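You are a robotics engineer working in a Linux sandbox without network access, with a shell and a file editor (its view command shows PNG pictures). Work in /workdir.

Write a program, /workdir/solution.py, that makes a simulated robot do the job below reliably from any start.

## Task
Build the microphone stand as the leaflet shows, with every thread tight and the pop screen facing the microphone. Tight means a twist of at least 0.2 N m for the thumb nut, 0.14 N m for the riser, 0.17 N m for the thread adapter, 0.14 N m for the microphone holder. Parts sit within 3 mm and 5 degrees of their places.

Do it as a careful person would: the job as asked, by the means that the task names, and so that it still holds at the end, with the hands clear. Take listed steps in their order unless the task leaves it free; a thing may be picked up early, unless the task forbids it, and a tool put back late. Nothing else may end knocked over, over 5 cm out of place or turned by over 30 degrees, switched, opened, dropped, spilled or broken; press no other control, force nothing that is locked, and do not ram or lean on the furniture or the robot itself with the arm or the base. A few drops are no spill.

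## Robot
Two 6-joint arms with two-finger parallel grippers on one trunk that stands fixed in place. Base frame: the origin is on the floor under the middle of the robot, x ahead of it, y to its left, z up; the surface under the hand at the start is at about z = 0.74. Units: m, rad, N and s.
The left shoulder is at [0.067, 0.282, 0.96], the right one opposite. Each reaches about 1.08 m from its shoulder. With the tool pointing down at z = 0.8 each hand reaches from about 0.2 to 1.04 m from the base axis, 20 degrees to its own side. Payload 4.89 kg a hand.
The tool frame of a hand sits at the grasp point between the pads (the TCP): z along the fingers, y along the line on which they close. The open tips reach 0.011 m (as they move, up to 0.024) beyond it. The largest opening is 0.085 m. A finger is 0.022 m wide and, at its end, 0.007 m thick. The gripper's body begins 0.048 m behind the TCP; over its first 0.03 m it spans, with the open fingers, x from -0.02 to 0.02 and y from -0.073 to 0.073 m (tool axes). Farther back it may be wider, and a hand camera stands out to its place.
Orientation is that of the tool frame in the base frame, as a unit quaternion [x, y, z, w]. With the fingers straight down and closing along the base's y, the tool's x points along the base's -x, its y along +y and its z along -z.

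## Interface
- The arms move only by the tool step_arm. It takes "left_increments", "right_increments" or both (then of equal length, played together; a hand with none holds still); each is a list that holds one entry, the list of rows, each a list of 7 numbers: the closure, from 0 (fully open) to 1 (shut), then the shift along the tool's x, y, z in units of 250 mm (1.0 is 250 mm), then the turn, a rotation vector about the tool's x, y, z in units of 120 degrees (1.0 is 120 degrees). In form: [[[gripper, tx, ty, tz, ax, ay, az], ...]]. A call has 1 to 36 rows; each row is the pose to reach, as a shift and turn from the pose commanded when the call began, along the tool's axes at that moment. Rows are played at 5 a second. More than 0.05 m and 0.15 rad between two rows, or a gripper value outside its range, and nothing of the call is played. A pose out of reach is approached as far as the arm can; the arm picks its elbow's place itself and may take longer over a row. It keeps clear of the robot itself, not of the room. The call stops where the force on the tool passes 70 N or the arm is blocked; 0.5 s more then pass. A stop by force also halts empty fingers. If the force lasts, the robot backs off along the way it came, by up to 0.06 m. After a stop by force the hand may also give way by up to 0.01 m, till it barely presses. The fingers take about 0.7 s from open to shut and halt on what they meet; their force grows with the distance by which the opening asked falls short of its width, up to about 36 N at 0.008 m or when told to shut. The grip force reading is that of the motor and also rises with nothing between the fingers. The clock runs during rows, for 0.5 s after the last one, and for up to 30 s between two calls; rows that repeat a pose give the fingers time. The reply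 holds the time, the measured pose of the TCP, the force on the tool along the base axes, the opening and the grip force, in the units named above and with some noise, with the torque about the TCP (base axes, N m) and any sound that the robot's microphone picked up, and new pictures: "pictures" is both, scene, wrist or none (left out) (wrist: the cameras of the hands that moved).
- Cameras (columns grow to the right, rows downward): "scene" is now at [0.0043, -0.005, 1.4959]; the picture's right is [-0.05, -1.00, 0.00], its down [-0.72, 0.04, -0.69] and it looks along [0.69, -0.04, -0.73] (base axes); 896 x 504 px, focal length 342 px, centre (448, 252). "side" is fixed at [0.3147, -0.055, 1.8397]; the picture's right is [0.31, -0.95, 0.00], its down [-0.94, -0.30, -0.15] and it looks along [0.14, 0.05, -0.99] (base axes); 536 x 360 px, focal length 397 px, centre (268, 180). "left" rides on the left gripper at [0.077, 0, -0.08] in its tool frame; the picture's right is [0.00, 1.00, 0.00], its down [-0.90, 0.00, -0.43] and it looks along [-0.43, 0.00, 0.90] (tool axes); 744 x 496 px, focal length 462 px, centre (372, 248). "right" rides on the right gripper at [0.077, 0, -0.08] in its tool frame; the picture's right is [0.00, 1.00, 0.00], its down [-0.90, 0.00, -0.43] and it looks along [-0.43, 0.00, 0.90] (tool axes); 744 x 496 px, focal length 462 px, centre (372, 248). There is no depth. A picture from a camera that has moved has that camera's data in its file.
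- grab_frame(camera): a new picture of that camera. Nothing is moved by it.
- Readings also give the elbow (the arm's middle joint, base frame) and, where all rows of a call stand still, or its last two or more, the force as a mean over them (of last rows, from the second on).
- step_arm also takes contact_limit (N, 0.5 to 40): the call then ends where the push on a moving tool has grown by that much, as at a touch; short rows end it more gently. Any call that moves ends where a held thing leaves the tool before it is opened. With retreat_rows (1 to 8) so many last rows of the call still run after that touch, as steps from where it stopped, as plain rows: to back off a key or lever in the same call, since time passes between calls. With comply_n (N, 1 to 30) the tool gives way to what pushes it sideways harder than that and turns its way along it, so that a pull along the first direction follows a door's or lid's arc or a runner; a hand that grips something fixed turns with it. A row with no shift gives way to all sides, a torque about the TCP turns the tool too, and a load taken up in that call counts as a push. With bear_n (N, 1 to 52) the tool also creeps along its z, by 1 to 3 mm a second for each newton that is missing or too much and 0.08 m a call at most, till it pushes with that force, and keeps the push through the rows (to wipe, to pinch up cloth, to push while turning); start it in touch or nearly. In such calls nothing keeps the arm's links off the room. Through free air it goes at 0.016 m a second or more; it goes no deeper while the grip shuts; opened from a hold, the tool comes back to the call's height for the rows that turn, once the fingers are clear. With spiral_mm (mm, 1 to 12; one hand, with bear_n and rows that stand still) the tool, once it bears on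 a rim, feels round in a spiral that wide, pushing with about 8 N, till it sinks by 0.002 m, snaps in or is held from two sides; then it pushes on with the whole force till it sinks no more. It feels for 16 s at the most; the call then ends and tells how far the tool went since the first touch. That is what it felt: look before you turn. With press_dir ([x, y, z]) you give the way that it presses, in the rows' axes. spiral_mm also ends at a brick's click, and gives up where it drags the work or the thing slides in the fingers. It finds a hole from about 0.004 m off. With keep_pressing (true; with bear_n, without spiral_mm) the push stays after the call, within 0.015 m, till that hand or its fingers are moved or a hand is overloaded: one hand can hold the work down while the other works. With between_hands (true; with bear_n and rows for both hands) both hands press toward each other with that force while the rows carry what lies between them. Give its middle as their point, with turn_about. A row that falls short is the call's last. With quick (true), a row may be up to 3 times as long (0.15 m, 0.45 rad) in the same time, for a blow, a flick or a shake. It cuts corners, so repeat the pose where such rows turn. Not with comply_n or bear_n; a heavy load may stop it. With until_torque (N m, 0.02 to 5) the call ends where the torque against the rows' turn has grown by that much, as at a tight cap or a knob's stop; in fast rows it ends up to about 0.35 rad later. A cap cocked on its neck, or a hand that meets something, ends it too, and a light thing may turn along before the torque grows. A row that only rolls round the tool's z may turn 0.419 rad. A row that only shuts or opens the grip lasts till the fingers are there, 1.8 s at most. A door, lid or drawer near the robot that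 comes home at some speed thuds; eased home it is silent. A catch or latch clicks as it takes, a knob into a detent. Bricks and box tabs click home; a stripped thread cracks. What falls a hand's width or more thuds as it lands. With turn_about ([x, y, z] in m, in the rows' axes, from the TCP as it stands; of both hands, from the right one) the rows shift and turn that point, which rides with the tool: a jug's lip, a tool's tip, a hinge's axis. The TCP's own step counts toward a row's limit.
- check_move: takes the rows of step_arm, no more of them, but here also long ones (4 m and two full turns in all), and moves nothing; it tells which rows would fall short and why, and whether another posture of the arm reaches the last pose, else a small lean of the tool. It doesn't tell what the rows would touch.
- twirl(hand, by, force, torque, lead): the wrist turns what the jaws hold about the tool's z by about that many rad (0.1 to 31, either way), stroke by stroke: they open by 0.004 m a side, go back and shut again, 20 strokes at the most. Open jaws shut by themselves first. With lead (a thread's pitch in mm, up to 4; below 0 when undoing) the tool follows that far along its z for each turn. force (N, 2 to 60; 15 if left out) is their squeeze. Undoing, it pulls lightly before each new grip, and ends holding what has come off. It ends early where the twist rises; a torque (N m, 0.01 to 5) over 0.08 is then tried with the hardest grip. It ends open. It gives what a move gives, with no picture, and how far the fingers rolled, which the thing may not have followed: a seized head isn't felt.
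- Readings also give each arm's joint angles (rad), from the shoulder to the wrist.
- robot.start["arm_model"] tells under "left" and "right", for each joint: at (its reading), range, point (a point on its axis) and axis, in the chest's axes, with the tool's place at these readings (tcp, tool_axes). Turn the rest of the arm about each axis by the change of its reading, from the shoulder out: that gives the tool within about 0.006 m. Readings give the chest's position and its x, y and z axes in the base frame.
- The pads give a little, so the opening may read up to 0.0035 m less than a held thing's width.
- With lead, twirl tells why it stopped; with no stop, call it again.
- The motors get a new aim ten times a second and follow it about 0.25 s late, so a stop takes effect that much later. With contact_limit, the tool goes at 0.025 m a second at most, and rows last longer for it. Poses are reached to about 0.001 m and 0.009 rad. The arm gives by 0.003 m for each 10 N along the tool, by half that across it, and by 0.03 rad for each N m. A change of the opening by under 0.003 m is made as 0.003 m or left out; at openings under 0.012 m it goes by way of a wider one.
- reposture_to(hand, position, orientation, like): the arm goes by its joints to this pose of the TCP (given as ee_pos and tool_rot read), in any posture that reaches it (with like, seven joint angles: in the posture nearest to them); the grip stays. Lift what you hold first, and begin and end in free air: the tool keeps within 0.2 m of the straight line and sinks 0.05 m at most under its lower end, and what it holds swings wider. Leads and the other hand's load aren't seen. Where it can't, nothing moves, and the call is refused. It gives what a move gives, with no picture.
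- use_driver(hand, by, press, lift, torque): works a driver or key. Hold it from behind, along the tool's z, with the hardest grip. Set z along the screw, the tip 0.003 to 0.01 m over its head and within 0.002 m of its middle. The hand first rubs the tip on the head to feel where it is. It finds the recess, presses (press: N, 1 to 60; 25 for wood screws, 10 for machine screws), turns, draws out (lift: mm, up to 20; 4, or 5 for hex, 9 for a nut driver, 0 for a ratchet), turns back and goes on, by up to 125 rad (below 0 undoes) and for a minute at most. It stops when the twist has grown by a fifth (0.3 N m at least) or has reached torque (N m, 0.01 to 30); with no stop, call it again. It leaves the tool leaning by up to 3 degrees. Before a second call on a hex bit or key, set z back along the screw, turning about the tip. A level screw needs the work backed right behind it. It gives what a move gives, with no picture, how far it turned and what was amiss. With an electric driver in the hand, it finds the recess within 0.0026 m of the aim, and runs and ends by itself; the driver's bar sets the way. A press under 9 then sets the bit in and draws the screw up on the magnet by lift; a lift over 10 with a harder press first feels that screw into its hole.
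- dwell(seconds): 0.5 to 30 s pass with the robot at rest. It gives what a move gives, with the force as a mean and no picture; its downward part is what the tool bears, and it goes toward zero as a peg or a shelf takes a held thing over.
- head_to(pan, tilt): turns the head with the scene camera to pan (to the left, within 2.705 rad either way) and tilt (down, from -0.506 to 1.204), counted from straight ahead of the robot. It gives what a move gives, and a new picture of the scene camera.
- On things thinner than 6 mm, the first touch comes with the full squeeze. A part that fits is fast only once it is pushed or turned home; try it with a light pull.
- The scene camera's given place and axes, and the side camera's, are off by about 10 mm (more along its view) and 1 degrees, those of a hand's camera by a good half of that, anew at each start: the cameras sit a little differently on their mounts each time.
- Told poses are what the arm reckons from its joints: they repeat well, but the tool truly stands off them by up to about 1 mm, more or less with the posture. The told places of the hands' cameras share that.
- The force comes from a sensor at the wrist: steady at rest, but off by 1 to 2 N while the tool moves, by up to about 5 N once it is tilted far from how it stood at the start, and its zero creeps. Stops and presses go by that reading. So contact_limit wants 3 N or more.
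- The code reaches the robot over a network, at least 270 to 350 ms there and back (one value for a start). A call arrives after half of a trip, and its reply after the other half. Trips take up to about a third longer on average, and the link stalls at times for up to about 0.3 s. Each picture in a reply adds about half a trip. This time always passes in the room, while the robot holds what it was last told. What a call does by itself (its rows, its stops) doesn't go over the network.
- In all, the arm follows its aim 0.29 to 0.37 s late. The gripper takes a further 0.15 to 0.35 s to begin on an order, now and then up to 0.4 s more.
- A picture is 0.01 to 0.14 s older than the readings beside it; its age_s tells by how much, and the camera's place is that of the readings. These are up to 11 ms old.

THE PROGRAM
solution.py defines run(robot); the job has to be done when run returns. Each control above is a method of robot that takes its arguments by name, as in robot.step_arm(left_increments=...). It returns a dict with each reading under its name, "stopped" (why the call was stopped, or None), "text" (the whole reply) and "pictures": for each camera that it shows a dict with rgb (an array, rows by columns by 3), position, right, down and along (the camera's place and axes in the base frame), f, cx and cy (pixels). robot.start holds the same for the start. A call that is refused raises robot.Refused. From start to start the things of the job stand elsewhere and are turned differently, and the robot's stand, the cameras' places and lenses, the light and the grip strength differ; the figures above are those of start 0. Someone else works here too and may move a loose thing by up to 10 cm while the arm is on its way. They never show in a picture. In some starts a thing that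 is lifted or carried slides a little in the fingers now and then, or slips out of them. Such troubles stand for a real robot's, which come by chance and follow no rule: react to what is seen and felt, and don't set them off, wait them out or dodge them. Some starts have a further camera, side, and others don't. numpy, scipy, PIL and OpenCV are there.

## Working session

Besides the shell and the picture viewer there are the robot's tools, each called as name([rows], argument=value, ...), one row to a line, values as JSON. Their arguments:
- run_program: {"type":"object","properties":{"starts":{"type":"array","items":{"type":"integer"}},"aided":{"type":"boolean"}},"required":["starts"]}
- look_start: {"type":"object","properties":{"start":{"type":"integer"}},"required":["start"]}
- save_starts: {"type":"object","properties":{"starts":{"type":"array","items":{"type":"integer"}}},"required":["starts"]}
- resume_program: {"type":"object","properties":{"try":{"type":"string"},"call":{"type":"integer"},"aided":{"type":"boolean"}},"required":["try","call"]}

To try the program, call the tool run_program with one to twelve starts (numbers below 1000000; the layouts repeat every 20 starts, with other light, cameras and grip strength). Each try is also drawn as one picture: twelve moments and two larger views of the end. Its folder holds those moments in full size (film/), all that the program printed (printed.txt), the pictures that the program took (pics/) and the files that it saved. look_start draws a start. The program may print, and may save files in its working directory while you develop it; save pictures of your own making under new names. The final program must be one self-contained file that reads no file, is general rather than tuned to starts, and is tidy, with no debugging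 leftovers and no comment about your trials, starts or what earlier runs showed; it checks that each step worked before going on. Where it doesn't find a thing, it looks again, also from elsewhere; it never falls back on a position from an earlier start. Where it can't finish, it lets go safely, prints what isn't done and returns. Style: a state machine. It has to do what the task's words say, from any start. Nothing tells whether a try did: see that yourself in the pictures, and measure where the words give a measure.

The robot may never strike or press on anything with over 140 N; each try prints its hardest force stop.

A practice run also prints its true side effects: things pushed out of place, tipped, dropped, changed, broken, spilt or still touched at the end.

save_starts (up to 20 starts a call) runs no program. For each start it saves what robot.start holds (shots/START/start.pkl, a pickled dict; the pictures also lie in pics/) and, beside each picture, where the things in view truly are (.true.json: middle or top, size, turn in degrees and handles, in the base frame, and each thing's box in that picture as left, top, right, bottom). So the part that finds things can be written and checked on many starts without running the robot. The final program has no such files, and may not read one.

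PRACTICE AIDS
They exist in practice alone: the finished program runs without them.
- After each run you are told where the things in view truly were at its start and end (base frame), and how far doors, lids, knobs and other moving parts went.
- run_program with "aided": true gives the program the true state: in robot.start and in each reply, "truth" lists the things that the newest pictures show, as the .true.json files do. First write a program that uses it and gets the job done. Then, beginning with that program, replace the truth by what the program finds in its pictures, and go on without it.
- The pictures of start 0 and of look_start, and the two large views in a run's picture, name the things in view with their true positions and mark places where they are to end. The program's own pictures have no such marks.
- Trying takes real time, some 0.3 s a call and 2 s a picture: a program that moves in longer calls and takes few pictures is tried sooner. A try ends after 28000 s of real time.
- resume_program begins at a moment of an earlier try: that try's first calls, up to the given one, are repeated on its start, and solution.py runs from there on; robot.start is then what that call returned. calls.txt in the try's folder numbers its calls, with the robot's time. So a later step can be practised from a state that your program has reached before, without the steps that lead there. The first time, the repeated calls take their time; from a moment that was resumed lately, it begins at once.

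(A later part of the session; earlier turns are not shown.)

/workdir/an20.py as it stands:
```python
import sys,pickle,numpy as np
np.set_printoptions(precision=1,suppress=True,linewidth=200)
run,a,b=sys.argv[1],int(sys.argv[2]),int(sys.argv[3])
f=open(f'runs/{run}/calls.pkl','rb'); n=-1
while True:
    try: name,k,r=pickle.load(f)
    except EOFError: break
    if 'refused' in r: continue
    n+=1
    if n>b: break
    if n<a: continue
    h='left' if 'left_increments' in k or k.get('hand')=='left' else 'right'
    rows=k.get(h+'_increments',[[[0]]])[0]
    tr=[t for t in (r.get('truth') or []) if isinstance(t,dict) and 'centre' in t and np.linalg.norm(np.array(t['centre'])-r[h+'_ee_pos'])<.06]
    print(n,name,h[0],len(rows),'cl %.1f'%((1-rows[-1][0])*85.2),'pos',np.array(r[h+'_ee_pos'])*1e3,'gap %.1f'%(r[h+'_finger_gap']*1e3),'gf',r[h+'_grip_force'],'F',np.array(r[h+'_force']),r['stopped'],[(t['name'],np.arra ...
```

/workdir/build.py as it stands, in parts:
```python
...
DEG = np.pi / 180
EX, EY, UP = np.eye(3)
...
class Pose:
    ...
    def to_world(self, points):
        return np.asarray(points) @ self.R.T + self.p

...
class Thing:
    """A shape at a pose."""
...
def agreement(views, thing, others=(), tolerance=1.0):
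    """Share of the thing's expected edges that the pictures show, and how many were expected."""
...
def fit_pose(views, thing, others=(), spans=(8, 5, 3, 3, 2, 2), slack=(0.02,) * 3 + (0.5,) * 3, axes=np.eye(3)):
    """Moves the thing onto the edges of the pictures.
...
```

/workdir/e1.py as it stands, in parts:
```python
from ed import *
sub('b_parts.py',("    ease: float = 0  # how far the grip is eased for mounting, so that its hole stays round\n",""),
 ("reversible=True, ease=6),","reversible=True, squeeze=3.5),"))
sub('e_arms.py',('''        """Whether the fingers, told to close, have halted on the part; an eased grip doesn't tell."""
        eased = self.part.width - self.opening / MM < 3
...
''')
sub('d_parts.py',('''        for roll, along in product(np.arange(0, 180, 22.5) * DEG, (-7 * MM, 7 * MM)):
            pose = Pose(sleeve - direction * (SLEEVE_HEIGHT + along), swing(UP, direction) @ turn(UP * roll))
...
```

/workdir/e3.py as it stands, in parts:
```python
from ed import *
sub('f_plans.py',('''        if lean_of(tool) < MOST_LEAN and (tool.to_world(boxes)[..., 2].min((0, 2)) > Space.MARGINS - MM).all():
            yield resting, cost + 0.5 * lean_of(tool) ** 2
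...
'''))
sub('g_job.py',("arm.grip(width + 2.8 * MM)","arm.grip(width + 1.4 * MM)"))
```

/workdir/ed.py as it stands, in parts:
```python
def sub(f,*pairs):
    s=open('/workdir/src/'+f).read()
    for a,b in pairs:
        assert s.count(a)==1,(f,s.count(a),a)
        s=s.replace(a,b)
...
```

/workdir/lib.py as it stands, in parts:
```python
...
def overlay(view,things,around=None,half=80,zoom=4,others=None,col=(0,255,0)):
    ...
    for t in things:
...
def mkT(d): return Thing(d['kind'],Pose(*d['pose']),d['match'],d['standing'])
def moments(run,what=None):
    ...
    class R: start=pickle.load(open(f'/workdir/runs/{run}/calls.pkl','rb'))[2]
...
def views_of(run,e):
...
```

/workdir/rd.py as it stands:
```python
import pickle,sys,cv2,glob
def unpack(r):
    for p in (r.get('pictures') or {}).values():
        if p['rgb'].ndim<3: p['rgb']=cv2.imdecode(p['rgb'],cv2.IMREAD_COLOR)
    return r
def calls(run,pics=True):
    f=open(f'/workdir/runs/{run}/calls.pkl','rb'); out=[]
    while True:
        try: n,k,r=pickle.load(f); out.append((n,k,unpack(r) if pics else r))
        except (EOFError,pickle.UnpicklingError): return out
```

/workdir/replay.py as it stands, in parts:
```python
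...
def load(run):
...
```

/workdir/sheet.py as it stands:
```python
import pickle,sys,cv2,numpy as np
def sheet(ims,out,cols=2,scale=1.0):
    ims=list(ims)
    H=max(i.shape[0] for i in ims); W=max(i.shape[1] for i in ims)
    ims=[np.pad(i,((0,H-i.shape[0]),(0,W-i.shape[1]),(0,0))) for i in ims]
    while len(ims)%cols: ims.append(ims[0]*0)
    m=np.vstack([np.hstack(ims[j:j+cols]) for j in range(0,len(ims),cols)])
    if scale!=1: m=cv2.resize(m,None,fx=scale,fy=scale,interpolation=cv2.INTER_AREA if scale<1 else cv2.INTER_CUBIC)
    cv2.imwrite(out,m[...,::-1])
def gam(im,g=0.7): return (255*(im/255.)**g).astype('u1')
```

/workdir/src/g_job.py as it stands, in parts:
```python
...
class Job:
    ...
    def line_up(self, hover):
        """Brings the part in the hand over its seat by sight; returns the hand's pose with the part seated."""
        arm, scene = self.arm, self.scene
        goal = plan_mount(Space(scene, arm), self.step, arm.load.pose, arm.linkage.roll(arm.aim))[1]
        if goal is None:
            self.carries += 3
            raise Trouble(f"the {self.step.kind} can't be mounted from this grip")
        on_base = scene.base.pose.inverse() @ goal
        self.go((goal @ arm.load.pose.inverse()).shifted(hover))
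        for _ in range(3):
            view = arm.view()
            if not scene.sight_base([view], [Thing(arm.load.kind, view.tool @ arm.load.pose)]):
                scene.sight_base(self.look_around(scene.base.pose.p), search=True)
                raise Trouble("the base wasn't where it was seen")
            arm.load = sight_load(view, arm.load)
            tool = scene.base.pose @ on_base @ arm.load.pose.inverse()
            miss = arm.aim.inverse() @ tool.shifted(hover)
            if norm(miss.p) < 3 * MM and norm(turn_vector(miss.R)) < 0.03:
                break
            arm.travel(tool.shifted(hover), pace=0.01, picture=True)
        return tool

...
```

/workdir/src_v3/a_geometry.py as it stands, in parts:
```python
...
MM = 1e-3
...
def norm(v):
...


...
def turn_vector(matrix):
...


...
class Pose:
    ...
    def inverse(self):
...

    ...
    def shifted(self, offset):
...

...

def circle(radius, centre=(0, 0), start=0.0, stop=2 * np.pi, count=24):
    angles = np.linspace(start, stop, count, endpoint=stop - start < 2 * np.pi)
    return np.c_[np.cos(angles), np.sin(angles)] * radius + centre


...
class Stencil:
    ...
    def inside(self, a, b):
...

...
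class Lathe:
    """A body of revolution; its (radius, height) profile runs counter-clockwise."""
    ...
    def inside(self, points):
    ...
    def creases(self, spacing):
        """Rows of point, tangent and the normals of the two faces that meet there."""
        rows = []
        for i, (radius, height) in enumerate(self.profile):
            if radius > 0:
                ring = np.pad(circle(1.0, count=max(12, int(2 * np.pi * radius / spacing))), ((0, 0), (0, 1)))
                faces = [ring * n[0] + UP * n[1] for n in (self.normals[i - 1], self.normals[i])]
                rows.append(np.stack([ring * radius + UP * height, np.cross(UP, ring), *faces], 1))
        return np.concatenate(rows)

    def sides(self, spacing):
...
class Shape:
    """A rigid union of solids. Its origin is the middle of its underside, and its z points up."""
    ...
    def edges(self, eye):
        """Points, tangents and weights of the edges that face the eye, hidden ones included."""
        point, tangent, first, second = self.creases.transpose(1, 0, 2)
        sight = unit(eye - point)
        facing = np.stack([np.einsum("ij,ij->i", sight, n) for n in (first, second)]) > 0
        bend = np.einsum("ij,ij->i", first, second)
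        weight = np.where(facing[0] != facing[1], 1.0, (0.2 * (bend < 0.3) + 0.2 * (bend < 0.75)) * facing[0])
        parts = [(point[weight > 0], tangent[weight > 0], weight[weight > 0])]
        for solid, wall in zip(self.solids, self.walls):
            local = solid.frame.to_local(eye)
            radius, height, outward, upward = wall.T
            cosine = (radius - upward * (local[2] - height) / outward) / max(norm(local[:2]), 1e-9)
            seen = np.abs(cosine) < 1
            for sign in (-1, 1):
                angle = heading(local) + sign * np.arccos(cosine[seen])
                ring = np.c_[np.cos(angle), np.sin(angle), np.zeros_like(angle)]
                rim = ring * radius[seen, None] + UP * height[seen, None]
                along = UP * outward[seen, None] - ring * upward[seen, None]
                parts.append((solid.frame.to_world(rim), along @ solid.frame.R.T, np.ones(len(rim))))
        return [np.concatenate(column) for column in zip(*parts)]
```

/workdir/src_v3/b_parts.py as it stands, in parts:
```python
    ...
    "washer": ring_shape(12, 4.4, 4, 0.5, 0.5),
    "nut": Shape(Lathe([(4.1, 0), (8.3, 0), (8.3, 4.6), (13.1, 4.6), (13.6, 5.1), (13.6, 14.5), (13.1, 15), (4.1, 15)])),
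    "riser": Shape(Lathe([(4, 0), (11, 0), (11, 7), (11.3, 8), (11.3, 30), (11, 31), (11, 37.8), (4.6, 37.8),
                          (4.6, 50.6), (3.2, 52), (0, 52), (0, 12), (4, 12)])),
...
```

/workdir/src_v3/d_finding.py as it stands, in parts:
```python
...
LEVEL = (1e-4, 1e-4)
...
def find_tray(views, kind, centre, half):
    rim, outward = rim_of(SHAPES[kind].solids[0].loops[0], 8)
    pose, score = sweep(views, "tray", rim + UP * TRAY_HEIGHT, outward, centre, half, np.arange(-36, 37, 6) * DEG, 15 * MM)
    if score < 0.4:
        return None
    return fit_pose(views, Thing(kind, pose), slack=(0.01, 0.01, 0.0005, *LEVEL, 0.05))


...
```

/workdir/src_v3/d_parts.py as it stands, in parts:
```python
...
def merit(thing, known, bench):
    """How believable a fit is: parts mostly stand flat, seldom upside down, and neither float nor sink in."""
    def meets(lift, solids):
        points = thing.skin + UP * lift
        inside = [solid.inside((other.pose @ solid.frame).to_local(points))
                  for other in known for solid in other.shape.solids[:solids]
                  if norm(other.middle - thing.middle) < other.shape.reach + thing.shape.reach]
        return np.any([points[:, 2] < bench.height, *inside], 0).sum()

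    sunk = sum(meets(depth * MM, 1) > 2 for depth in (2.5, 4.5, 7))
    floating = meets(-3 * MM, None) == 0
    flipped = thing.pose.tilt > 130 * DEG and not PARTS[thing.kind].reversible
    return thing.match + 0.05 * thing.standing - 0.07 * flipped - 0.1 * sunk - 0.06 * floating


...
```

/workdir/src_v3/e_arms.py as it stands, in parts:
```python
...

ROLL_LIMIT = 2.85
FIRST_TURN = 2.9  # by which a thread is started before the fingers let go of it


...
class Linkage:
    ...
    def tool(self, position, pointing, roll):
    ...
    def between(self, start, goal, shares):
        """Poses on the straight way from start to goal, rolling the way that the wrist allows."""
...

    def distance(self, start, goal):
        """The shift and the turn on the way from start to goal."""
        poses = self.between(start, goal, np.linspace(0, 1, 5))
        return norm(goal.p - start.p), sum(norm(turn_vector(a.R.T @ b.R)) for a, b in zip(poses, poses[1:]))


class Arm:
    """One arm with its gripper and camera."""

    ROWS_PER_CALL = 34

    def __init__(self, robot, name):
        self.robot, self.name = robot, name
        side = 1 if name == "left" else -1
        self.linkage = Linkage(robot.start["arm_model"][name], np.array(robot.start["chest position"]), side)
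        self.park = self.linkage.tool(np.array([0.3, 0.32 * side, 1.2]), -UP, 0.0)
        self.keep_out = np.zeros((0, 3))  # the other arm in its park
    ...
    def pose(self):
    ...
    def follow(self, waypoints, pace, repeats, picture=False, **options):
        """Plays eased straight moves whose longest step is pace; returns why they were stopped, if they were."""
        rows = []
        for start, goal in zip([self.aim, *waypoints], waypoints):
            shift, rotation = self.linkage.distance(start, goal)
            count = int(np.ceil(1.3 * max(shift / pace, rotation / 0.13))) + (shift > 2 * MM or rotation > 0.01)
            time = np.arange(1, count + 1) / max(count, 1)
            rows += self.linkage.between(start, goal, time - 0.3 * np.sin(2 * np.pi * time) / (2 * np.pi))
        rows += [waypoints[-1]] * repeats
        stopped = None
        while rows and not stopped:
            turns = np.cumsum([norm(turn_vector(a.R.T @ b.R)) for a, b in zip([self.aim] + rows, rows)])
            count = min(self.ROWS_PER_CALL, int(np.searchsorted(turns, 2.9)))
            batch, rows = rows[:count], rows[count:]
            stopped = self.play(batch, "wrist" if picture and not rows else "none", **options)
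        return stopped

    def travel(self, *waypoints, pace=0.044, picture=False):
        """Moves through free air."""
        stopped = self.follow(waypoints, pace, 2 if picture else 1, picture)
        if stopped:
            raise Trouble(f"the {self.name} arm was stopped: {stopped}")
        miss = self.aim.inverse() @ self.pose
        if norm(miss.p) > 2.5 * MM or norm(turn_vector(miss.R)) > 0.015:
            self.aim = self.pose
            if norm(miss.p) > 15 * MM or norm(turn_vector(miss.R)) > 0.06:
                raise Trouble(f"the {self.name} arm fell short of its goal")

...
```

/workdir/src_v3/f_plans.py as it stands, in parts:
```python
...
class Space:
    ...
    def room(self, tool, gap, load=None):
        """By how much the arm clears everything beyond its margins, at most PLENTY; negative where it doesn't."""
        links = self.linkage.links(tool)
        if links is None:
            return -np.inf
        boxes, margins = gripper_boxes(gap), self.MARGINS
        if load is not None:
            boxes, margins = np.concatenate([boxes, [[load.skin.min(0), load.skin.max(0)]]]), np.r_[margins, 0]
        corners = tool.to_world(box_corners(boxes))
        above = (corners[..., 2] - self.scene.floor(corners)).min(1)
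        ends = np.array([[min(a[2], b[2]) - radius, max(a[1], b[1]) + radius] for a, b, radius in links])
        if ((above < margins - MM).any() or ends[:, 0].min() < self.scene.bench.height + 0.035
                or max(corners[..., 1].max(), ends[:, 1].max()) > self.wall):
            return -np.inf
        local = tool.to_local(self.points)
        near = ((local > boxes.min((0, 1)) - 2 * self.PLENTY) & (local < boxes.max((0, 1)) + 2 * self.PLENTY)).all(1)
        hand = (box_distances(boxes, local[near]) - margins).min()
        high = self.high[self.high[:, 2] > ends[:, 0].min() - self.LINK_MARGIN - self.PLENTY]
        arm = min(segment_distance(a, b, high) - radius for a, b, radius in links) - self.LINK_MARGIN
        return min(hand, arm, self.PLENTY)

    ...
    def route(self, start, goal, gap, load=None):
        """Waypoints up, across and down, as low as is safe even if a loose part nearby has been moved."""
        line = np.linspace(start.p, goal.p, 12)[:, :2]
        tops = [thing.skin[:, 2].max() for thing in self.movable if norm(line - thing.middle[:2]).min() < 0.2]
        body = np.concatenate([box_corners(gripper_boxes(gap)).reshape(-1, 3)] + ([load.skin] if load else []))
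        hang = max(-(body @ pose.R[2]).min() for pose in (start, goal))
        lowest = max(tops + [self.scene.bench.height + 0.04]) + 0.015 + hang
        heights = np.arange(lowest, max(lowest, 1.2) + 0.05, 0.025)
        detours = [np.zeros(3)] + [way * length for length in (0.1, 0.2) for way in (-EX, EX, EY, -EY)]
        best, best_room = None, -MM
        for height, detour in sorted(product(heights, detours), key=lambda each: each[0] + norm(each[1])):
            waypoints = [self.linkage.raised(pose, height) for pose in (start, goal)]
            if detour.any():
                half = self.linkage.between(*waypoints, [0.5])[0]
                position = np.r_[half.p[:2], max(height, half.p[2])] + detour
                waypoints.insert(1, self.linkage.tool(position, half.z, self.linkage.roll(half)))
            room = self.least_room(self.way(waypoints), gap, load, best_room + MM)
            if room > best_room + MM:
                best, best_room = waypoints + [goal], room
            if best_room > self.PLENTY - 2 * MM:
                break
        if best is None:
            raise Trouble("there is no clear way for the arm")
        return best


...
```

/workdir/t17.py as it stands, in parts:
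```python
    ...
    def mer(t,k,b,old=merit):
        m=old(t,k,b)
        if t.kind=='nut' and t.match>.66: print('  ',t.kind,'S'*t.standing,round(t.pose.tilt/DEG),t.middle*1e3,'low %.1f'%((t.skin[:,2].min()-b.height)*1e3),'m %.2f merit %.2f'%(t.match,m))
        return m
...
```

View /workdir/v.png

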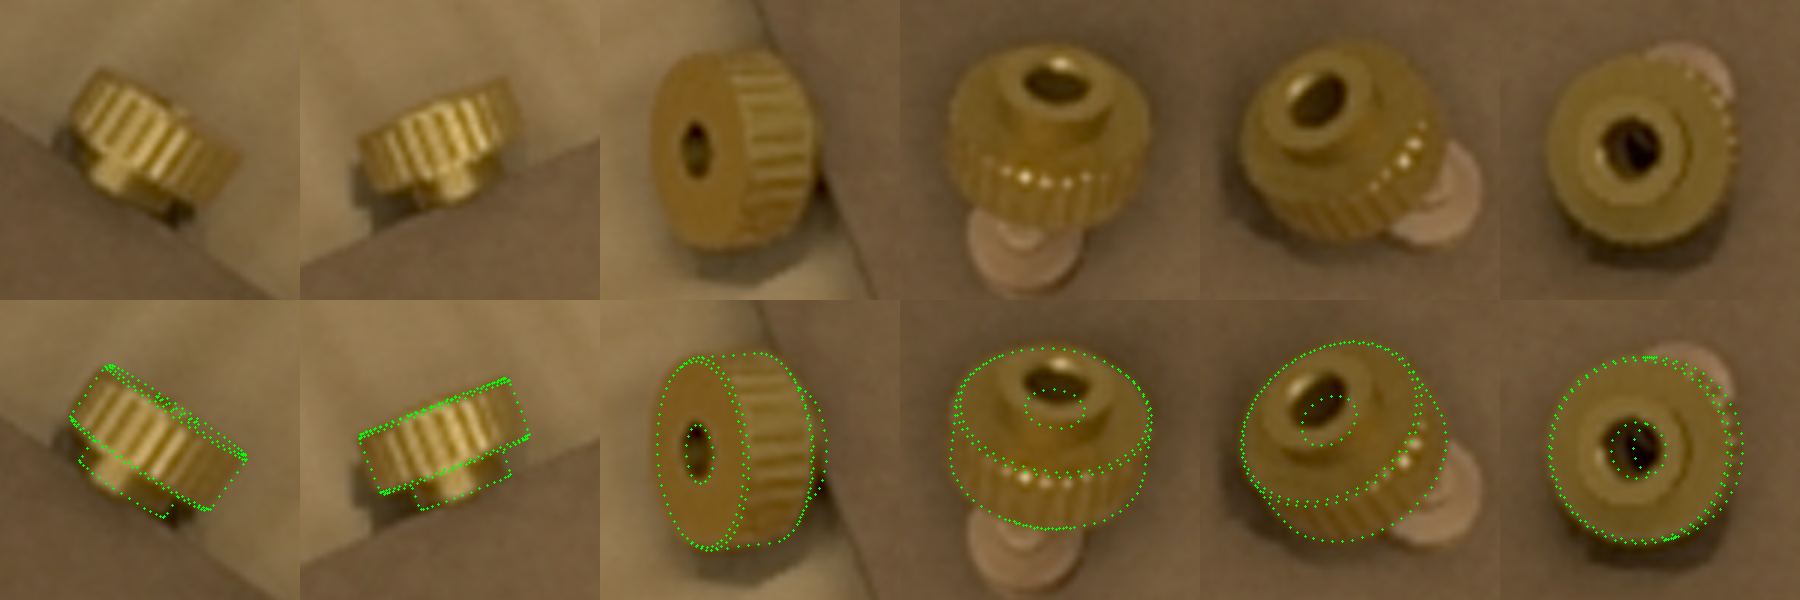

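```bash
cd /workdir && python3 - <<'EOF'
from ed import *
sub('a_geometry.py',
('''        parts = [(point[weight > 0], tangent[weight > 0], weight[weight > 0])]
''','''        if self.round:  # an outer rim hardly shows against the shape's own shoulder
            rims = np.flatnonzero((weight == 1) & (np.einsum("ij,ij->i", (first + second)[:, :2], point[:, :2]) > 0))
            behind = point[rims, None] - sight[rims, None] * np.arange(3, 16, 3)[:, None] * MM
            weight[rims[self.inside(behind).any(1)]] = 0.2
        parts = [(point[weight > 0], tangent[weight > 0], weight[weight > 0])]
'''))
sub('b_parts.py',
('''    "nut": Shape(Lathe([(4.1, 0), (8.3, 0), (8.3, 4.6), (13.1, 4.6), (13.6, 5.1), (13.6, 14.5), (13.1, 15), (4.1, 15)])),
''','''    "nut": Shape(Lathe([(4.8, 0), (8.3, 0), (8.3, 4.6), (13.1, 4.6), (13.6, 5.1), (13.6, 14.5), (13.1, 15), (4.1, 15),
                        (4.1, 0.7)])),
'''))
sub('d_finding.py',
('''    return fit_pose(views, Thing(kind, pose), slack=(0.01, 0.01, 0.0005, *LEVEL, 0.05))''',
'''    return fit_pose(views, Thing(kind, pose), slack=(0.01, 0.01, 1e-5, *LEVEL, 0.05))'''))
sub('d_parts.py',('''for depth in (2.5, 4.5, 7))''','''for depth in (2.5, 3.5, 5, 7))'''))
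EOF
sed -i 's/^    print(.tray.*$/    sc.fixtures["washer tray"].pose.p[2]=sc.bench.height/' t17.py; sed -i "s/print('  ',t.kind,/print('  ',np.array(agreement(vs,t,k)),t.kind,/" t17.py; python3 t17.py; cat t9.py cmp9.py
```

```text
177
   [  0.79 253.16] nut  30 [558.96 287.81 756.85] low 6.0 m 0.79 merit 0.79
   [  0.8  326.99] nut  149 [558.86 290.14 761.07] low 7.8 m 0.80 merit 0.73
[(30, False)]
193
   [  0.85 234.42] nut  5 [598.24 307.26 751.54] low 3.2 m 0.85 merit 0.55
   [  0.83 223.88] nut  6 [598.35 307.49 751.52] low 3.0 m 0.83 merit 0.53
   [  0.67 310.01] nut  148 [596.5  307.23 757.55] low 4.1 m 0.67 merit 0.40
   [  0.8  330.77] nut S 180 [598.08 307.16 756.68] low 9.0 m 0.81 merit 0.79
   [  0.82 327.95] nut  179 [598.1  307.27 756.04] low 8.2 m 0.82 merit 0.75
[(180, True)]
235
   [  0.84 223.89] nut  4 [602.79 154.39 751.25] low 3.0 m 0.84 merit 0.54
   [  0.83 214.47] nut  7 [603.04 154.38 751.13] low 2.5 m 0.83 merit 0.53
   [  0.78 331.27] nut S 180 [602.55 154.5  756.68] low 9.0 m 0.80 merit 0.78
   [  0.84 318.78] nut  179 [602.74 154.45 755.77] low 8.0 m 0.84 merit 0.77
[(180, True)]
23
   [  0.81 262.97] nut S 0 [484.81 302.49 756.68] low 9.0 m 0.82 merit 0.87
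   [  0.82 266.12] nut  4 [485.11 302.74 756.22] low 7.9 m 0.82 merit 0.82
   [  0.81 270.12] nut S 0 [418.78 296.22 756.68] low 9.0 m 0.81 merit 0.86
   [  0.83 269.56] nut  4 [419.01 296.54 756.04] low 7.7 m 0.83 merit 0.83
   [  0.78 230.48] nut  50 [542.44 367.95 749.66] low -2.4 m 0.78 merit 0.78
   [  0.78 231.05] nut  50 [542.42 367.88 749.66] low -2.5 m 0.78 merit 0.78
[(0, True), (0, True), (50, False)]
"""survey regression: python3 t9.py SRC out.pkl runs..."""
import sys,glob,pickle,lib
from lib import *
exec(compile(''.join(open(f).read() for f in sorted(glob.glob(f'/workdir/{sys.argv[1]}/*.py'))),'b','exec'),lib.__dict__)
out={}
for run in sys.argv[3:]:
    for e in moments(run,'take_in'):
        vs=lib.views_of(run,e); sc=lib.scene_of(e); c=e['centre']
        sc.loose=[t for t in sc.loose if np.abs(t.middle-c)[:2].max()>.2 or t.kind=='pop screen']; old=list(sc.loose); t0=time.time()
        sc.take_in(vs,c)
        out[run,e['n']]=[(t.kind,t.standing,t.pose.tilt/DEG,t.middle,t.match) for t in sc.loose if t not in old and t.kind!='pop screen'],time.time()-t0
    lib._C.clear(); pickle.dump(out,open(sys.argv[2],'wb'))
import pickle,sys,numpy as np
a,b=[pickle.load(open(f,'rb')) for f in sys.argv[1:3]]
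D=lambda t:f'{t[0]}:{"S"*bool(t[1])}{t[2]:.0f}@{t[3][0]:.3f},{t[3][1]:.3f},{t[3][2]:.3f}/{t[4]*100:.0f}'
n=0
for k in a:
    if k not in b: continue
    A,B=a[k][0],b[k][0]; n+=len(A)
    same=lambda s,t:s[0]==t[0] and s[1]==t[1] and np.linalg.norm(s[3]-t[3])<.002 and abs(s[2]-t[2])<8
    x=[D(s) for s in A if not any(same(s,t) for t in B)]; y=[D(s) for s in B if not any(same(s,t) for t in A)]
    if x or y: print(k,'old',x,'new',y)
print(len(a),len(b),n,'time',np.mean([a[k][1] for k in a if k in b]),np.mean([b[k][1] for k in a if k in b]))
```

```bash
cd /workdir && python3 - <<'EOF'
from ed import *
between('e_arms.py','    def distance(self, start, goal):','\n\nclass Arm:','''    def distance(self, start, goal):
        """The shift and the turn on the way from start to goal."""
        poses = self.between(start, goal, np.linspace(0, 1, 5))
        return norm(goal.p - start.p), sum(angle_from(a, b) for a, b in zip(poses, poses[1:]))

    def paced(self, start, goal, pace):
        """Poses from start to goal, eased at both ends, and at most pace and one row's turn apart."""
        shares = np.linspace(0, 1, 25)
        poses = self.between(start, goal, shares)
        progress = np.cumsum([0] + [max(norm(b.p - a.p) / pace, angle_from(a, b) / ROW_TURN)
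                                    for a, b in zip(poses, poses[1:])])
        count = int(np.ceil(1.3 * progress[-1])) + (norm(goal.p - start.p) > 2 * MM or angle_from(start, goal) > 0.01)
        time = np.arange(1, count + 1) / max(count, 1)
        eased = time - 0.3 * np.sin(2 * np.pi * time) / (2 * np.pi)
        return self.between(start, goal, np.interp(eased * progress[-1], progress, shares))
''')
sub('e_arms.py',
('''ROLL_LIMIT = 2.85
''','''ROLL_LIMIT = 2.85
ROW_TURN = 0.13
'''),
('''        rows = []
        for start, goal in zip([self.aim, *waypoints], waypoints):
            shift, rotation = self.linkage.distance(start, goal)
            count = int(np.ceil(1.3 * max(shift / pace, rotation / 0.13))) + (shift > 2 * MM or rotation > 0.01)
            time = np.arange(1, count + 1) / max(count, 1)
            rows += self.linkage.between(start, goal, time - 0.3 * np.sin(2 * np.pi * time) / (2 * np.pi))
        rows += [waypoints[-1]] * repeats
''','''        legs = zip([self.aim, *waypoints], waypoints)
        rows = [pose for start, goal in legs for pose in self.linkage.paced(start, goal, pace)]
        rows += [waypoints[-1]] * repeats
'''),
('''np.cumsum([norm(turn_vector(a.R.T @ b.R)) for a, b in zip([self.aim] + rows, rows)])''','''np.cumsum([angle_from(a, b) for a, b in zip([self.aim] + rows, rows)])'''),
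('''        miss = self.aim.inverse() @ self.pose
        if norm(miss.p) > 2.5 * MM or norm(turn_vector(miss.R)) > 0.015:
            self.aim = self.pose
            if norm(miss.p) > 15 * MM or norm(turn_vector(miss.R)) > 0.06:
''','''        shift, angle = norm(self.pose.p - self.aim.p), angle_from(self.aim, self.pose)
        if shift > 2.5 * MM or angle > 0.015:
            self.aim = self.pose
            if shift > 15 * MM or angle > 0.06:
'''))
sub('a_geometry.py',('''def circle(radius''','''def angle_from(a, b):
    """The angle by which one pose is turned from another."""
    return norm(turn_vector(a.R.T @ b.R))


def circle(radius'''))
sub('g_job.py',('''            miss = arm.aim.inverse() @ tool.shifted(hover)
            if norm(miss.p) < 3 * MM and norm(turn_vector(miss.R)) < 0.03:
''','''            if norm(tool.p + hover - arm.aim.p) < 3 * MM and angle_from(arm.aim, tool) < 0.03:
'''))
sub('f_plans.py',
('''        if ((above < margins - MM).any() or ends[:, 0].min() < self.scene.bench.height + 0.035
                or max(corners[..., 1].max(), ends[:, 1].max()) > self.wall):
            return -np.inf
''','''        if (above < margins - MM).any() or ends[:, 0].min() < self.scene.bench.height + 0.035:
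            return -np.inf
'''),
('''        return min(hand, arm, self.PLENTY)''','''        return min(hand, arm, self.wall - max(corners[..., 1].max(), ends[:, 1].max()), self.PLENTY)'''),
('''        best, best_room = None, -MM
''','''        best, best_room = None, -self.LINK_MARGIN / 2
'''))
EOF
sed -n 285,335p runs/016_start24/log.txt | cut -c1-230; grep -h -A9 'PICK.*pop' runs/016_start{21,25,27,29,32,33}/log.txt | grep -E 'plan|loose|load' | cut -c1-200
```

```text
#260 t1569 VERIFY r 18:windscreen 
   base True  [-0.  -0.1  0. ] 0.01 m 0.88
   seated [ 0.1 -0.1  0.7] m 0.91 tone 0.91 col [ 0.  -0.3]
#261 t1572 PICK r 19:pop screen 
   plan pop:0@0.810,-0.263/81 cost 0.4 lean 0 roll -1.5 open 20 tip 210.0 
   loose True [ 0.5 -0.7  0.1] 0.13 m 0.82 of 0.81 tone 0.86
   grip -1.5 6.0 33.7 [-0.3 -0.3  0.8] [-0.8  0.1 -0.8]
   feel False [-0.3 -0.1  0.4] [-0.6 -0.4 -1.1] gap 6
#267 t1589 MOUNT r 19:pop screen 
   base True  [ 0.3 -0.1 -0.2] -0.04 m 0.85
   load [-0.4 -0.3  0. ] tilt [ 0.2 -0.8  0.7] m 0.58  at [ -0.6  -0.3 235.3] 
   base True  [ 0.2  0.1 -0.1] 0.02 m 0.87
   load [ 2.7  0.3 -0. ] tilt [-0.  0.  0.] m 0.62  at [  2.1   0.  235.3] 
   base True  [-0.5  0.  -0. ] -0.04 m 0.86
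   load [2.4 1.5 0. ] tilt [-0.5  0.7  0.5] m 0.7  at [  4.5   1.6 235.3] 
   feel True [-0.4  0.7  6.9] [-1.  -0.8  0.6] gap 6
!! #271 TROUBLE in mount: something is in the way of the pop screen
#271 t1599 RECOVER r 19:pop screen try 2
   feel False [ 0.3  0.6 -0.4] [-0.1  0.  -1.7] gap 6
   grip -1.5 6.0 33.2 [ 0.3  0.6 -0.5] [-0.2 -0.6 -1.6]
#273 t1604 MOUNT r 19:pop screen try 2
   base True  [ 0.5  0.1 -0.1] 0.07 m 0.87
   load [ 1.3  0.5 -0. ] tilt [-0. -0.  0.] m 0.59  at [  5.8   2.  235.3] 
   feel True [-0.6  1.6  7. ] [-0.9 -0.3  0.2] gap 6
!! #275 TROUBLE in mount: something is in the way of the pop screen
#275 t1608 RECOVER r 19:pop screen try 3
   feel False [-0.1  0.2 -0. ] [-0.4 -0.2 -1.5] gap 6
   grip -1.5 6.0 33.8 [-0.1  0.2 -0. ] [-0.2 -0.4 -2. ]
#277 t1613 MOUNT r 19:pop screen try 3
   base True  [-0.1  0.   0.1] 0.06 m 0.88
   load [ 0.1 -0.1 -0. ] tilt [-0.  -0.  -0.3] m 0.65  at [  5.9   1.9 235.3] 
   feel True [ 0.8 -2.3  6.8] [-0.4  0.6  0.3] gap 6
!! #279 TROUBLE in mount: something is in the way of the pop screen
#279 t1617 RECOVER r 19:pop screen try 4
   feel False [-0.2 -1.2 -0.2] [-0.7 -0.5 -1.3] gap 6
   grip -1.5 6.0 33.6 [-0.2 -1.2 -0.3] [-0.9 -0.3 -1.4]
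#281 t1622 SET_DOWN r 19:pop screen try 4
   load [ 0.3 -0.5 -0. ] tilt [0.  0.  0.6] m 0.72  at [  6.2   1.4 235.3] 
   block [-0.  -0.6  0. ]
   feel False [-0.5  0.3  0.8] [-2.5 -0.2  2. ] gap 6
   feel True [-0.7  0.2 21.8] [-1.9 -1.   0.3] gap 6
   seek 2.0 [ 0.2  0.6 -6.5] [-0.8 -0.6  1.7] 
   feel True [-0.8  0.8 15.3] [-1.2 -0.6  0.2] gap 6
   seek 3.0 [ 0.3 -0.4 -0.1] [-0.1 -0.3  0.3] 
   feel True [-0.6  0.5 15.2] [-0.1 -0.4 -1. ] gap 6
   seek 3.5 [ 0.2  0.2 -0.1] [ 0.5 -0.5 -0.7] 
   feel True [-0.1  0.7 15.1] [ 0.4 -0.3 -0.8] gap 6
!! #290 TROUBLE in set_down: the pop screen didn't go into its block
#290 t1660 RECOVER r 19:pop screen try 5
   feel False [ 0.  -0.5 -0.4] [-0.6 -0.2 -2. ] gap 6
   grip -1.5 6.0 33.4 [ 0.  -0.4 -0.4] [-0.5 -0.6 -1.7]
   plan pop:0@0.751,-0.250/78 cost 0.3 lean 0 roll -1.5 open 20 tip 210.0 
   loose True [-0.4 -0.1  0. ] 0.11 m 0.82 of 0.78 tone 0.86
   load [-0.4 -0.4 -0. ] tilt [0.  0.  0.5] m 0.79  at [  0.   -0.4 234.4] 
   plan pop:0@0.748,-0.193/81 cost 0.4 lean 0 roll -1.5 open 20 tip 210.0 
   loose True [ 0.2 -0.1  0.3] 0.19 m 0.82 of 0.81 tone 0.84
   load [ 0.6 -0.6 -0.1] tilt [0.  0.  1.2] m 0.63  at [ -0.4  -0.6 235.1] 
   plan pop:0@0.591,-0.267/79 cost 0.4 lean 0 roll -1.5 open 20 tip 210.0 
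   loose True [ 0.2 -0.   0.2] 0.14 m 0.81 of 0.79 tone 0.87
   load [ 1.2 -0.4  0.1] tilt [ 0.  -0.   0.6] m 0.64  at [ -1.3  -0.4 234.7] 
   plan pop:0@0.900,-0.250/82 cost 0.5 lean 40 roll -0.0 open 28 tip 56.6 -> 0.90,-0.25 tilt 0
   loose True [ 0.3 -0.3 -0.3] 0.62 m 0.88 of 0.82 tone 0.73
   load [-0.4  0.2 -0. ] tilt [ 0.  -0.   0.2] m 0.84  at [42.1  0.2 63.1] 
   plan pop:0@0.900,-0.250/80 cost 0.5 lean 40 roll -0.1 open 28 tip 56.6 -> 0.90,-0.25 tilt 0
   loose True [ 0.4 -0.2 -0. ] 0.64 m 0.89 of 0.8 tone 0.72
   load [-0.3  0.1 -0. ] tilt [ 0. -0.  0.] m 0.84  at [42.8  0.1 62.3] 
   plan pop:1@0.901,-0.248/84 cost 0.5 lean 40 roll -0.1 open 28 tip 80.0 -> 0.90,-0.25 tilt 0
   loose True [ 1.  -0.1 -0.9] 1.03 m 0.89 of 0.84 tone 0.73
   load [-0.4  0.  -0.1] tilt [ 0. -0.  0.] m 0.84  at [58.   0.  80.9] 
   plan pop:2@0.904,-0.250/80 cost 0.5 lean 38 roll 0.1 open 28 tip 80.0 -> 0.90,-0.25 tilt 0
   loose True [ 0.5 -0.3 -0.5] 0.74 m 0.88 of 0.8 tone 0.73
   load [-0.2  0.7 -0.1] tilt [ 0.  -0.   0.8] m 0.84  at [57.4  0.7 80.9] 
   plan pop:2@0.904,-0.250/80 cost 0.5 lean 38 roll 0.1 open 28 tip 80.0 -> 0.90,-0.25 tilt 0
   loose True [ 0.6 -0.7 -0.2] 0.8 m 0.88 of 0.8 tone 0.74
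   load [-0.3 -0.5 -0.1] tilt [-0.  -0.  -0.6] m 0.86  at [57.5 -0.5 80.2] 
   plan pop:0@0.901,-0.251/90 cost 0.5 lean 40 roll -0.1 open 28 tip 56.6 -> 0.90,-0.25 tilt 0
   loose True [ 0.4  0.2 -0.3] 0.93 m 0.86 of 0.9 tone 0.73
   load [-0.9 -0.1 -0. ] tilt [-0. -0. -0.] m 0.84  at [42.6 -0.1 62.4] 
   plan pop:0@0.901,-0.250/85 cost 0.5 lean 40 roll -0.0 open 28 tip 56.6 -> 0.90,-0.25 tilt 0
   loose True [ 0.3 -0.2 -0.3] 0.64 m 0.89 of 0.85 tone 0.75
   load [-1.  -0.1 -0. ] tilt [ 0. -0. -0.] m 0.87  at [42.  -0.1 63. ] 
   plan pop:2@0.901,-0.253/81 cost 0.5 lean 39 roll 0.5 open 28 tip 56.6 -> 0.90,-0.25 tilt 0
   loose True [-0.3 -0.3  0.1] 0.45 m 0.88 of 0.81 tone 0.76
   load [-0.6 -0.1 -0. ] tilt [-0. -0. -0.] m 0.85  at [42.2 -0.1 63.6] 
   plan pop:2@0.901,-0.253/85 cost 0.5 lean 39 roll 0.5 open 28 tip 56.6 -> 0.90,-0.25 tilt 0
   loose True [-0.1 -0.   0.2] 0.48 m 0.88 of 0.85 tone 0.76
   load [ 0.1 -0.  -0. ] tilt [ 0.   0.  -0.1] m 0.54  at [42.6 -0.  63.2] 
   plan pop:1@0.903,-0.255/79 cost 0.5 lean 39 roll 0.5 open 28 tip 56.6 -> 0.90,-0.25 tilt 0
   loose True [-0.1 -0.1  0.2] 0.53 m 0.87 of 0.79 tone 0.75
   load [-0.2  0.2 -0. ] tilt [ 0.  -0.   0.2] m 0.89  at [42.6  0.2 62.5] 
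   plan pop:0@0.904,-0.254/82 cost 0.5 lean 40 roll -0.0 open 28 tip 80.0 -> 0.90,-0.25 tilt 0
   loose True [ 0.9 -0.2 -0.8] 1.01 m 0.89 of 0.82 tone 0.73
   load [-0.1 -0.7 -0.2] tilt [-0.   0.  -0.8] m 0.83  at [57.6 -0.7 80.8] 
   plan pop:1@0.907,-0.254/80 cost 0.5 lean 39 roll 0.1 open 28 tip 80.0 -> 0.90,-0.25 tilt 0
   loose True [ 0.7 -0.3 -0.2] 0.78 m 0.88 of 0.8 tone 0.73
   load [-0.   0.5 -0.2] tilt [ 0.  -0.   0.6] m 0.85  at [57.9  0.5 80.7] 
   plan pop:2@0.905,-0.258/84 cost 0.5 lean 39 roll 0.6 open 28 tip 56.6 -> 0.90,-0.25 tilt 0
   loose True [-0.5  0.1 -0. ] 0.47 m 0.87 of 0.84 tone 0.76
   load [-0.1 -0.3  0. ] tilt [-0.  -0.  -0.4] m 0.87  at [42.2 -0.3 62.8] 
   plan pop:1@0.902,-0.254/82 cost 1.0 lean 7 roll -1.6 open 20 tip 210.8 
   loose True [-0.  -0.1 -0.3] 0.11 m 0.91 of 0.82 tone 0.76
   load [-0.3  0.1 -0.1] tilt [-0.   0.  -0.2] m 0.81  at [ 25.5   0.1 233.5] 
   plan pop:0@0.659,-0.251/73 cost 0.4 lean 0 roll -1.5 open 20 tip 210.0 
   loose True [ 0.2 -0.1 -0.3] 0.23 m 0.78 of 0.73 tone 0.8
   load [0.4 0.1 0. ] tilt [-0.   0.  -0.1] m 0.62  at [  0.2   0.1 235.4] 
   plan pop:0@0.754,-0.219/81 cost 0.4 lean 0 roll -1.4 open 20 tip 210.0 
   loose True [ 0.  -0.2  0.4] 0.02 m 0.79 of 0.81 tone 0.83
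   load [ 1.1 -0.4 -0. ] tilt [ 0.  -0.   0.5] m 0.75  at [  0.   -0.4 234.7] 
```

```bash
cd /workdir && python3 - <<'EOF'
import json,glob
for s in range(20):
    d={}
    for f in glob.glob(f'/workdir/shots/{s}/pics/*true.json'):
        for t in json.load(open(f))['things']:
            if t['name'] in('stand base','pop screen'): d[t['name']]=(t['centre'],t['yaw'],t['tilt'])
    print(s,d)
EOF
python3 an20.py 016_start24 266 286 | cut -c1-260; grep -c . runs/016_start29/log.txt; grep -n 'PICK.*pop' runs/016_start29/log.txt | wc -l
```

```text
0 {'stand base': ([0.563, -0.035, 0.771], -10.0, 0), 'pop screen': ([0.698, -0.25, 0.865], -90.0, 0)}
1 {'stand base': ([0.708, -0.034, 0.771], -162.0, 0), 'pop screen': ([0.75, -0.25, 0.865], -90.0, 0)}
2 {'stand base': ([0.635, -0.029, 0.771], 97.0, 0), 'pop screen': ([0.706, -0.257, 0.865], -88.0, 0)}
3 {'stand base': ([0.59, 0.056, 0.771], 83.0, 0), 'pop screen': ([0.65, -0.15, 0.865], -90.0, 0)}
4 {'stand base': ([0.645, -0.023, 0.771], 105.0, 0), 'pop screen': ([0.809, -0.263, 0.865], -92.0, 0)}
5 {'stand base': ([0.573, -0.004, 0.771], -10.0, 0), 'pop screen': ([0.749, -0.193, 0.865], -86.0, 0)}
6 {'stand base': ([0.657, -0.034, 0.771], -101.0, 0), 'pop screen': ([0.796, -0.261, 0.865], -87.0, 0)}
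7 {'stand base': ([0.572, -0.049, 0.771], -19.0, 0), 'pop screen': ([0.591, -0.268, 0.865], -91.0, 0)}
8 {'stand base': ([0.5, 0.01, 0.771], 90.0, 0), 'pop screen': ([0.654, -0.194, 0.865], -87.0, 0)}
9 {'stand base': ([0.721, -0.031, 0.771], 17.0, 0), 'pop screen': ([0.9, -0.25, 0.865], -90.0, 0)}
10 {'stand base': ([0.561, -0.035, 0.771], 125.0, 0), 'pop screen': ([0.69, -0.263, 0.865], -86.0, 0)}
11 {'stand base': ([0.695, -0.012, 0.771], -7.0, 0), 'pop screen': ([0.758, -0.252, 0.865], -92.0, 0)}
12 {'stand base': ([0.562, -0.033, 0.771], 115.0, 0), 'pop screen': ([0.658, -0.251, 0.865], -90.0, 0)}
13 {'stand base': ([0.711, 0.016, 0.771], 98.0, 0), 'pop screen': ([0.754, -0.219, 0.865], -91.0, 0)}
14 {'stand base': ([0.522, -0.035, 0.771], -83.0, 0), 'pop screen': ([0.6, -0.25, 0.865], -90.0, 0)}
15 {'stand base': ([0.574, 0.055, 0.771], 129.0, 0), 'pop screen': ([0.65, -0.15, 0.865], -90.0, 0)}
16 {'stand base': ([0.549, 0.097, 0.771], 3.0, 0), 'pop screen': ([0.706, -0.141, 0.865], -89.0, 0)}
17 {'stand base': ([0.434, -0.02, 0.771], 18.0, 0), 'pop screen': ([0.601, -0.242, 0.865], -84.0, 0)}
18 {'stand base': ([0.535, -0.031, 0.771], -23.0, 0), 'pop screen': ([0.65, -0.25, 0.865], -90.0, 0)}
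19 {'stand base': ([0.491, -0.031, 0.771], -129.0, 0), 'pop screen': ([0.637, -0.25, 0.865], -81.0, 0)}
266 step_arm r 3 cl 0.0 pos [ 808.9 -264.2  984.2] gap 6.0 gf 33.7 F [-0.8  0.1 -0.8] None []
267 step_arm r 10 cl 0.0 pos [ 808.9 -264.  1013.8] gap 6.0 gf 33.7 F [-0.6 -0.4 -1.1] None []
268 step_arm r 16 cl 0.0 pos [ 702.6   -9.4 1025.7] gap 6.0 gf 33.3 F [-0.4 -1.1 -0.8] None []
269 step_arm r 4 cl 0.0 pos [ 703.9   -6.5 1025.4] gap 6.0 gf 34.8 F [-0.9 -0.5  1.9] None []
270 step_arm r 4 cl 0.0 pos [ 702.7   -3.4 1025.5] gap 6.0 gf 34.0 F [ 0.1 -1.1  4.3] None []
271 step_arm r 5 cl 0.0 pos [ 702.5   -3.6 1025.5] gap 6.0 gf 33.5 F [-1.  -0.8  0.6] stopped in row 4 (right hand): the force on the tool changed by as much as was asked; the commanded pose now lies on the row's line, as far along as the tool got []
272 step_arm r 12 cl 0.0 pos [ 702.8   -3.  1055.1] gap 6.0 gf 33.8 F [-0.1  0.  -1.7] None []
273 step_arm r 3 cl 0.0 pos [ 702.8   -3.  1055. ] gap 6.0 gf 33.2 F [-0.2 -0.6 -1.6] None []
274 step_arm r 6 cl 0.0 pos [ 703.5   -4.2 1025.4] gap 6.0 gf 34.0 F [-0.3 -0.2  2.4] None []
275 step_arm r 5 cl 0.0 pos [ 703.3   -4.2 1025.4] gap 6.0 gf 33.6 F [-0.9 -0.3  0.2] stopped in row 4 (right hand): the force on the tool changed by as much as was asked; the commanded pose now lies on the row's line, as far along as the tool got []
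276 step_arm r 12 cl 0.0 pos [ 703.2   -4.  1055.4] gap 6.0 gf 34.2 F [-0.4 -0.2 -1.5] None []
277 step_arm r 3 cl 0.0 pos [ 703.2   -4.  1055.4] gap 6.0 gf 33.8 F [-0.2 -0.4 -2. ] None []
278 step_arm r 6 cl 0.0 pos [ 703.    -2.5 1025.6] gap 6.0 gf 33.4 F [-0.7 -0.6  2.4] None []
279 step_arm r 5 cl 0.0 pos [ 702.8   -2.  1025.5] gap 6.0 gf 33.3 F [-0.4  0.6  0.3] stopped in row 4 (right hand): the force on the tool changed by as much as was asked; the commanded pose now lies on the row's line, as far along as the tool got []
280 step_arm r 12 cl 0.0 pos [ 702.6   -3.2 1055.3] gap 6.0 gf 34.1 F [-0.7 -0.5 -1.3] None []
281 step_arm r 3 cl 0.0 pos [ 702.6   -3.2 1055.2] gap 6.0 gf 33.6 F [-0.9 -0.3 -1.4] None []
282 step_arm r 24 cl 0.0 pos [ 813.8 -266.  1010.4] gap 6.0 gf 33.5 F [-1.3 -0.6 -0.9] None []
283 step_arm r 4 cl 0.0 pos [ 814.9 -264.2 1005.9] gap 6.0 gf 33.6 F [-2.5 -0.2  2. ] None []
284 step_arm r 12 cl 0.0 pos [ 814.7 -264.3 1004.9] gap 6.0 gf 33.4 F [-1.9 -1.   0.3] stopped in row 4 (right hand): the force on the tool changed by as much as was asked; the commanded pose now lies on the row's line, as far along as the tool got []
285 step_arm r 35 cl 0.0 pos [ 814.9 -263.7  998.4] gap 6.0 gf 33.7 F [-0.8 -0.6  1.7] None []
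286 step_arm r 9 cl 0.0 pos [ 814.6 -263.7  998.4] gap 6.0 gf 34.2 F [-1.2 -0.6  0.2] stopped in row 3 (right hand): the force on the tool changed by as much as was asked; the commanded pose now lies on the row's line, as far along as the tool got []
546
14
```

```bash
cd /workdir && cat > t18.py <<'EOF'
from lib import *
run='016_start24'
es=[e for e in moments(run,'sight_load') if e['thing']['kind']=='pop screen']
load=mkT(es[0]['thing']); print(load.pose.p*1e3); ims=[]
for e in es[:1]+es[2:3]+es[5:6]:
    v=views_of(run,e)[0]; print(e['n']); best=None
    for z in range(-3,25,3):
        t=Thing(load.kind,v.tool@load.pose.shifted(UP*z*MM)); fit_pose([v],t,(),(8,5,3,3,2,2),(.2*MM,MM,3*MM,.01,.05,.03),v.tool.R)
        h=v.tool.inverse()@t.pose; m=agreement([v],t); print('  ',z,h.p*1e3,turn_vector(h.R@load.pose.R.T)/DEG,np.array(m))
        if best is None or m[0]>best[0]: best=m[0],t
    ims.append(overlay(v,[best[1]],around=best[1].pose.to_world([0,0,.13]),half=130,zoom=3)[:,200:-200])
cv2.imwrite('v.png',np.hstack(ims)[...,::-1])
EOF
python3 t18.py; grep -h -E '^   load' runs/01[3-6]_start*/log.txt | awk '{gsub(/[\[\]]/," "); if ($4>1.5||$4<-1.5||$2>1.5||$2<-1.5) print}' | cut -c1-150
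```

```text
[ -0.22   0.   235.27]
268
   -3 [ -0.27  -0.2  233.67] [ 0.16 -0.04  0.72] [  0.53 150.  ]
   0 [ -0.84  -0.2  236.39] [ 0.14 -0.31  0.42] [  0.59 150.83]
   3 [ -1.58  -0.24 239.72] [ 0.13 -0.67  0.27] [  0.63 151.36]
   6 [ -2.26  -0.26 243.13] [ 0.12 -1.02  0.2 ] [  0.7  152.86]
   9 [  0.09  -0.03 247.89] [0.   0.11 0.06] [  0.76 159.57]
   12 [  0.09  -0.04 250.17] [-0.01  0.12  0.04] [  0.79 159.92]
   15 [  0.11  -0.03 250.42] [-0.01  0.15  0.04] [  0.79 160.95]
   18 [  0.11  -0.02 250.64] [-0.02  0.16  0.04] [  0.79 161.95]
   21 [  0.09  -0.01 250.86] [-0.03  0.16  0.05] [  0.79 163.34]
   24 [ -1.18  -0.24 255.74] [ 0.05 -0.45  0.15] [  0.67 166.83]
270
   -3 [  0.68   1.21 234.69] [-0.22  0.44  0.15] [  0.57 153.78]
   0 [ -0.2    1.18 238.57] [-0.23 -0.01  0.15] [  0.64 153.47]
   3 [ -0.39   1.19 239.76] [-0.24 -0.08  0.12] [  0.65 156.04]
   6 [ -1.29   1.22 243.31] [-0.26 -0.54  0.1 ] [  0.68 156.49]
   9 [ -0.22   1.38 247.27] [-0.34 -0.03  0.02] [  0.71 162.96]
   12 [  0.36   1.48 250.52] [-0.39  0.24 -0.03] [  0.77 166.11]
   15 [  0.99   1.51 251.17] [-0.41  0.57 -0.08] [  0.78 167.82]
   18 [  0.91   1.52 251.69] [-0.42  0.54 -0.07] [  0.77 167.4 ]
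   21 [  0.75   1.53 252.73] [-0.43  0.48 -0.07] [  0.76 170.12]
   24 [ -0.36   1.38 256.85] [-0.38 -0.06 -0.06] [  0.69 173.03]
282
   -3 [  0.68   0.4  234.64] [ 0.02  0.43 -0.01] [  0.53 154.08]
   0 [  0.89   0.44 235.74] [ 0.    0.54 -0.05] [  0.55 154.36]
   3 [ -0.29   0.51 240.93] [-0.05 -0.04 -0.05] [  0.61 154.57]
   6 [  1.1    0.72 242.14] [-0.12  0.64 -0.05] [  0.63 159.44]
   9 [  0.55   0.79 244.97] [-0.17  0.37 -0.14] [  0.65 161.84]
   12 [ -0.36   0.89 249.87] [-0.23 -0.08 -0.19] [  0.7 165.7]
   15 [  0.52   0.98 250.85] [-0.28  0.35 -0.22] [  0.7  167.18]
   18 [  1.99   1.2  254.31] [-0.38  1.07 -0.35] [  0.77 173.89]
   21 [  1.96   1.32 255.97] [-0.43  1.07 -0.32] [  0.79 174.33]
   24 [  1.32   1.34 258.29] [-0.45  0.75 -0.29] [  0.76 176.67]
   load  -3.   0.1  5.   tilt  -0. -0. -0.  m 0.66  at  -3.2  0.1 32.3  TRUE   3.7  0.1 -4.9 
   load  0.  0.3 2.   tilt   0.  -0.   0.2  m 0.67  at  76.3  0.3 -6.4  TRUE  -0.3 -0.5  0.7 
   load   1.7  0.6 -0.   tilt  -0.2  0.7  0.1  m 0.67  at    2.2   0.6 234.3  TRUE  -0.   0.2 -0.6 
   load  -0.1  0.2 -2.6  tilt   0.   0.  -0.3  m 0.53  at  -8.1  0.2 25.4  
   load   2.7  0.3 -0.   tilt  -0.  0.  0.  m 0.62  at    2.1   0.  235.3  
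   load  2.4 1.5 0.   tilt  -0.5  0.7  0.5  m 0.7  at    4.5   1.6 235.3  
   load   1.7  2.2 -0.   tilt  -0.8  0.8 -0.3  m 0.58  at    8.    4.7 235.3  
   load   2.9  1.1 -0.   tilt  -0.3  0.9 -0.1  m 0.64  at   10.9   5.8 235.3  
   load   2.3  0.2 -0.   tilt  -0.   0.8 -0.1  m 0.7  at   13.5   5.7 235.3  
   load  -2.9  0.2  2.9  tilt   0. -0.  0.  m 0.77  at  -2.5  0.2 30.6  
   load  -1.7 -0.   0.6  tilt   0.  0. -0.  m 0.52  at   3.5 -0.  26.6  
```

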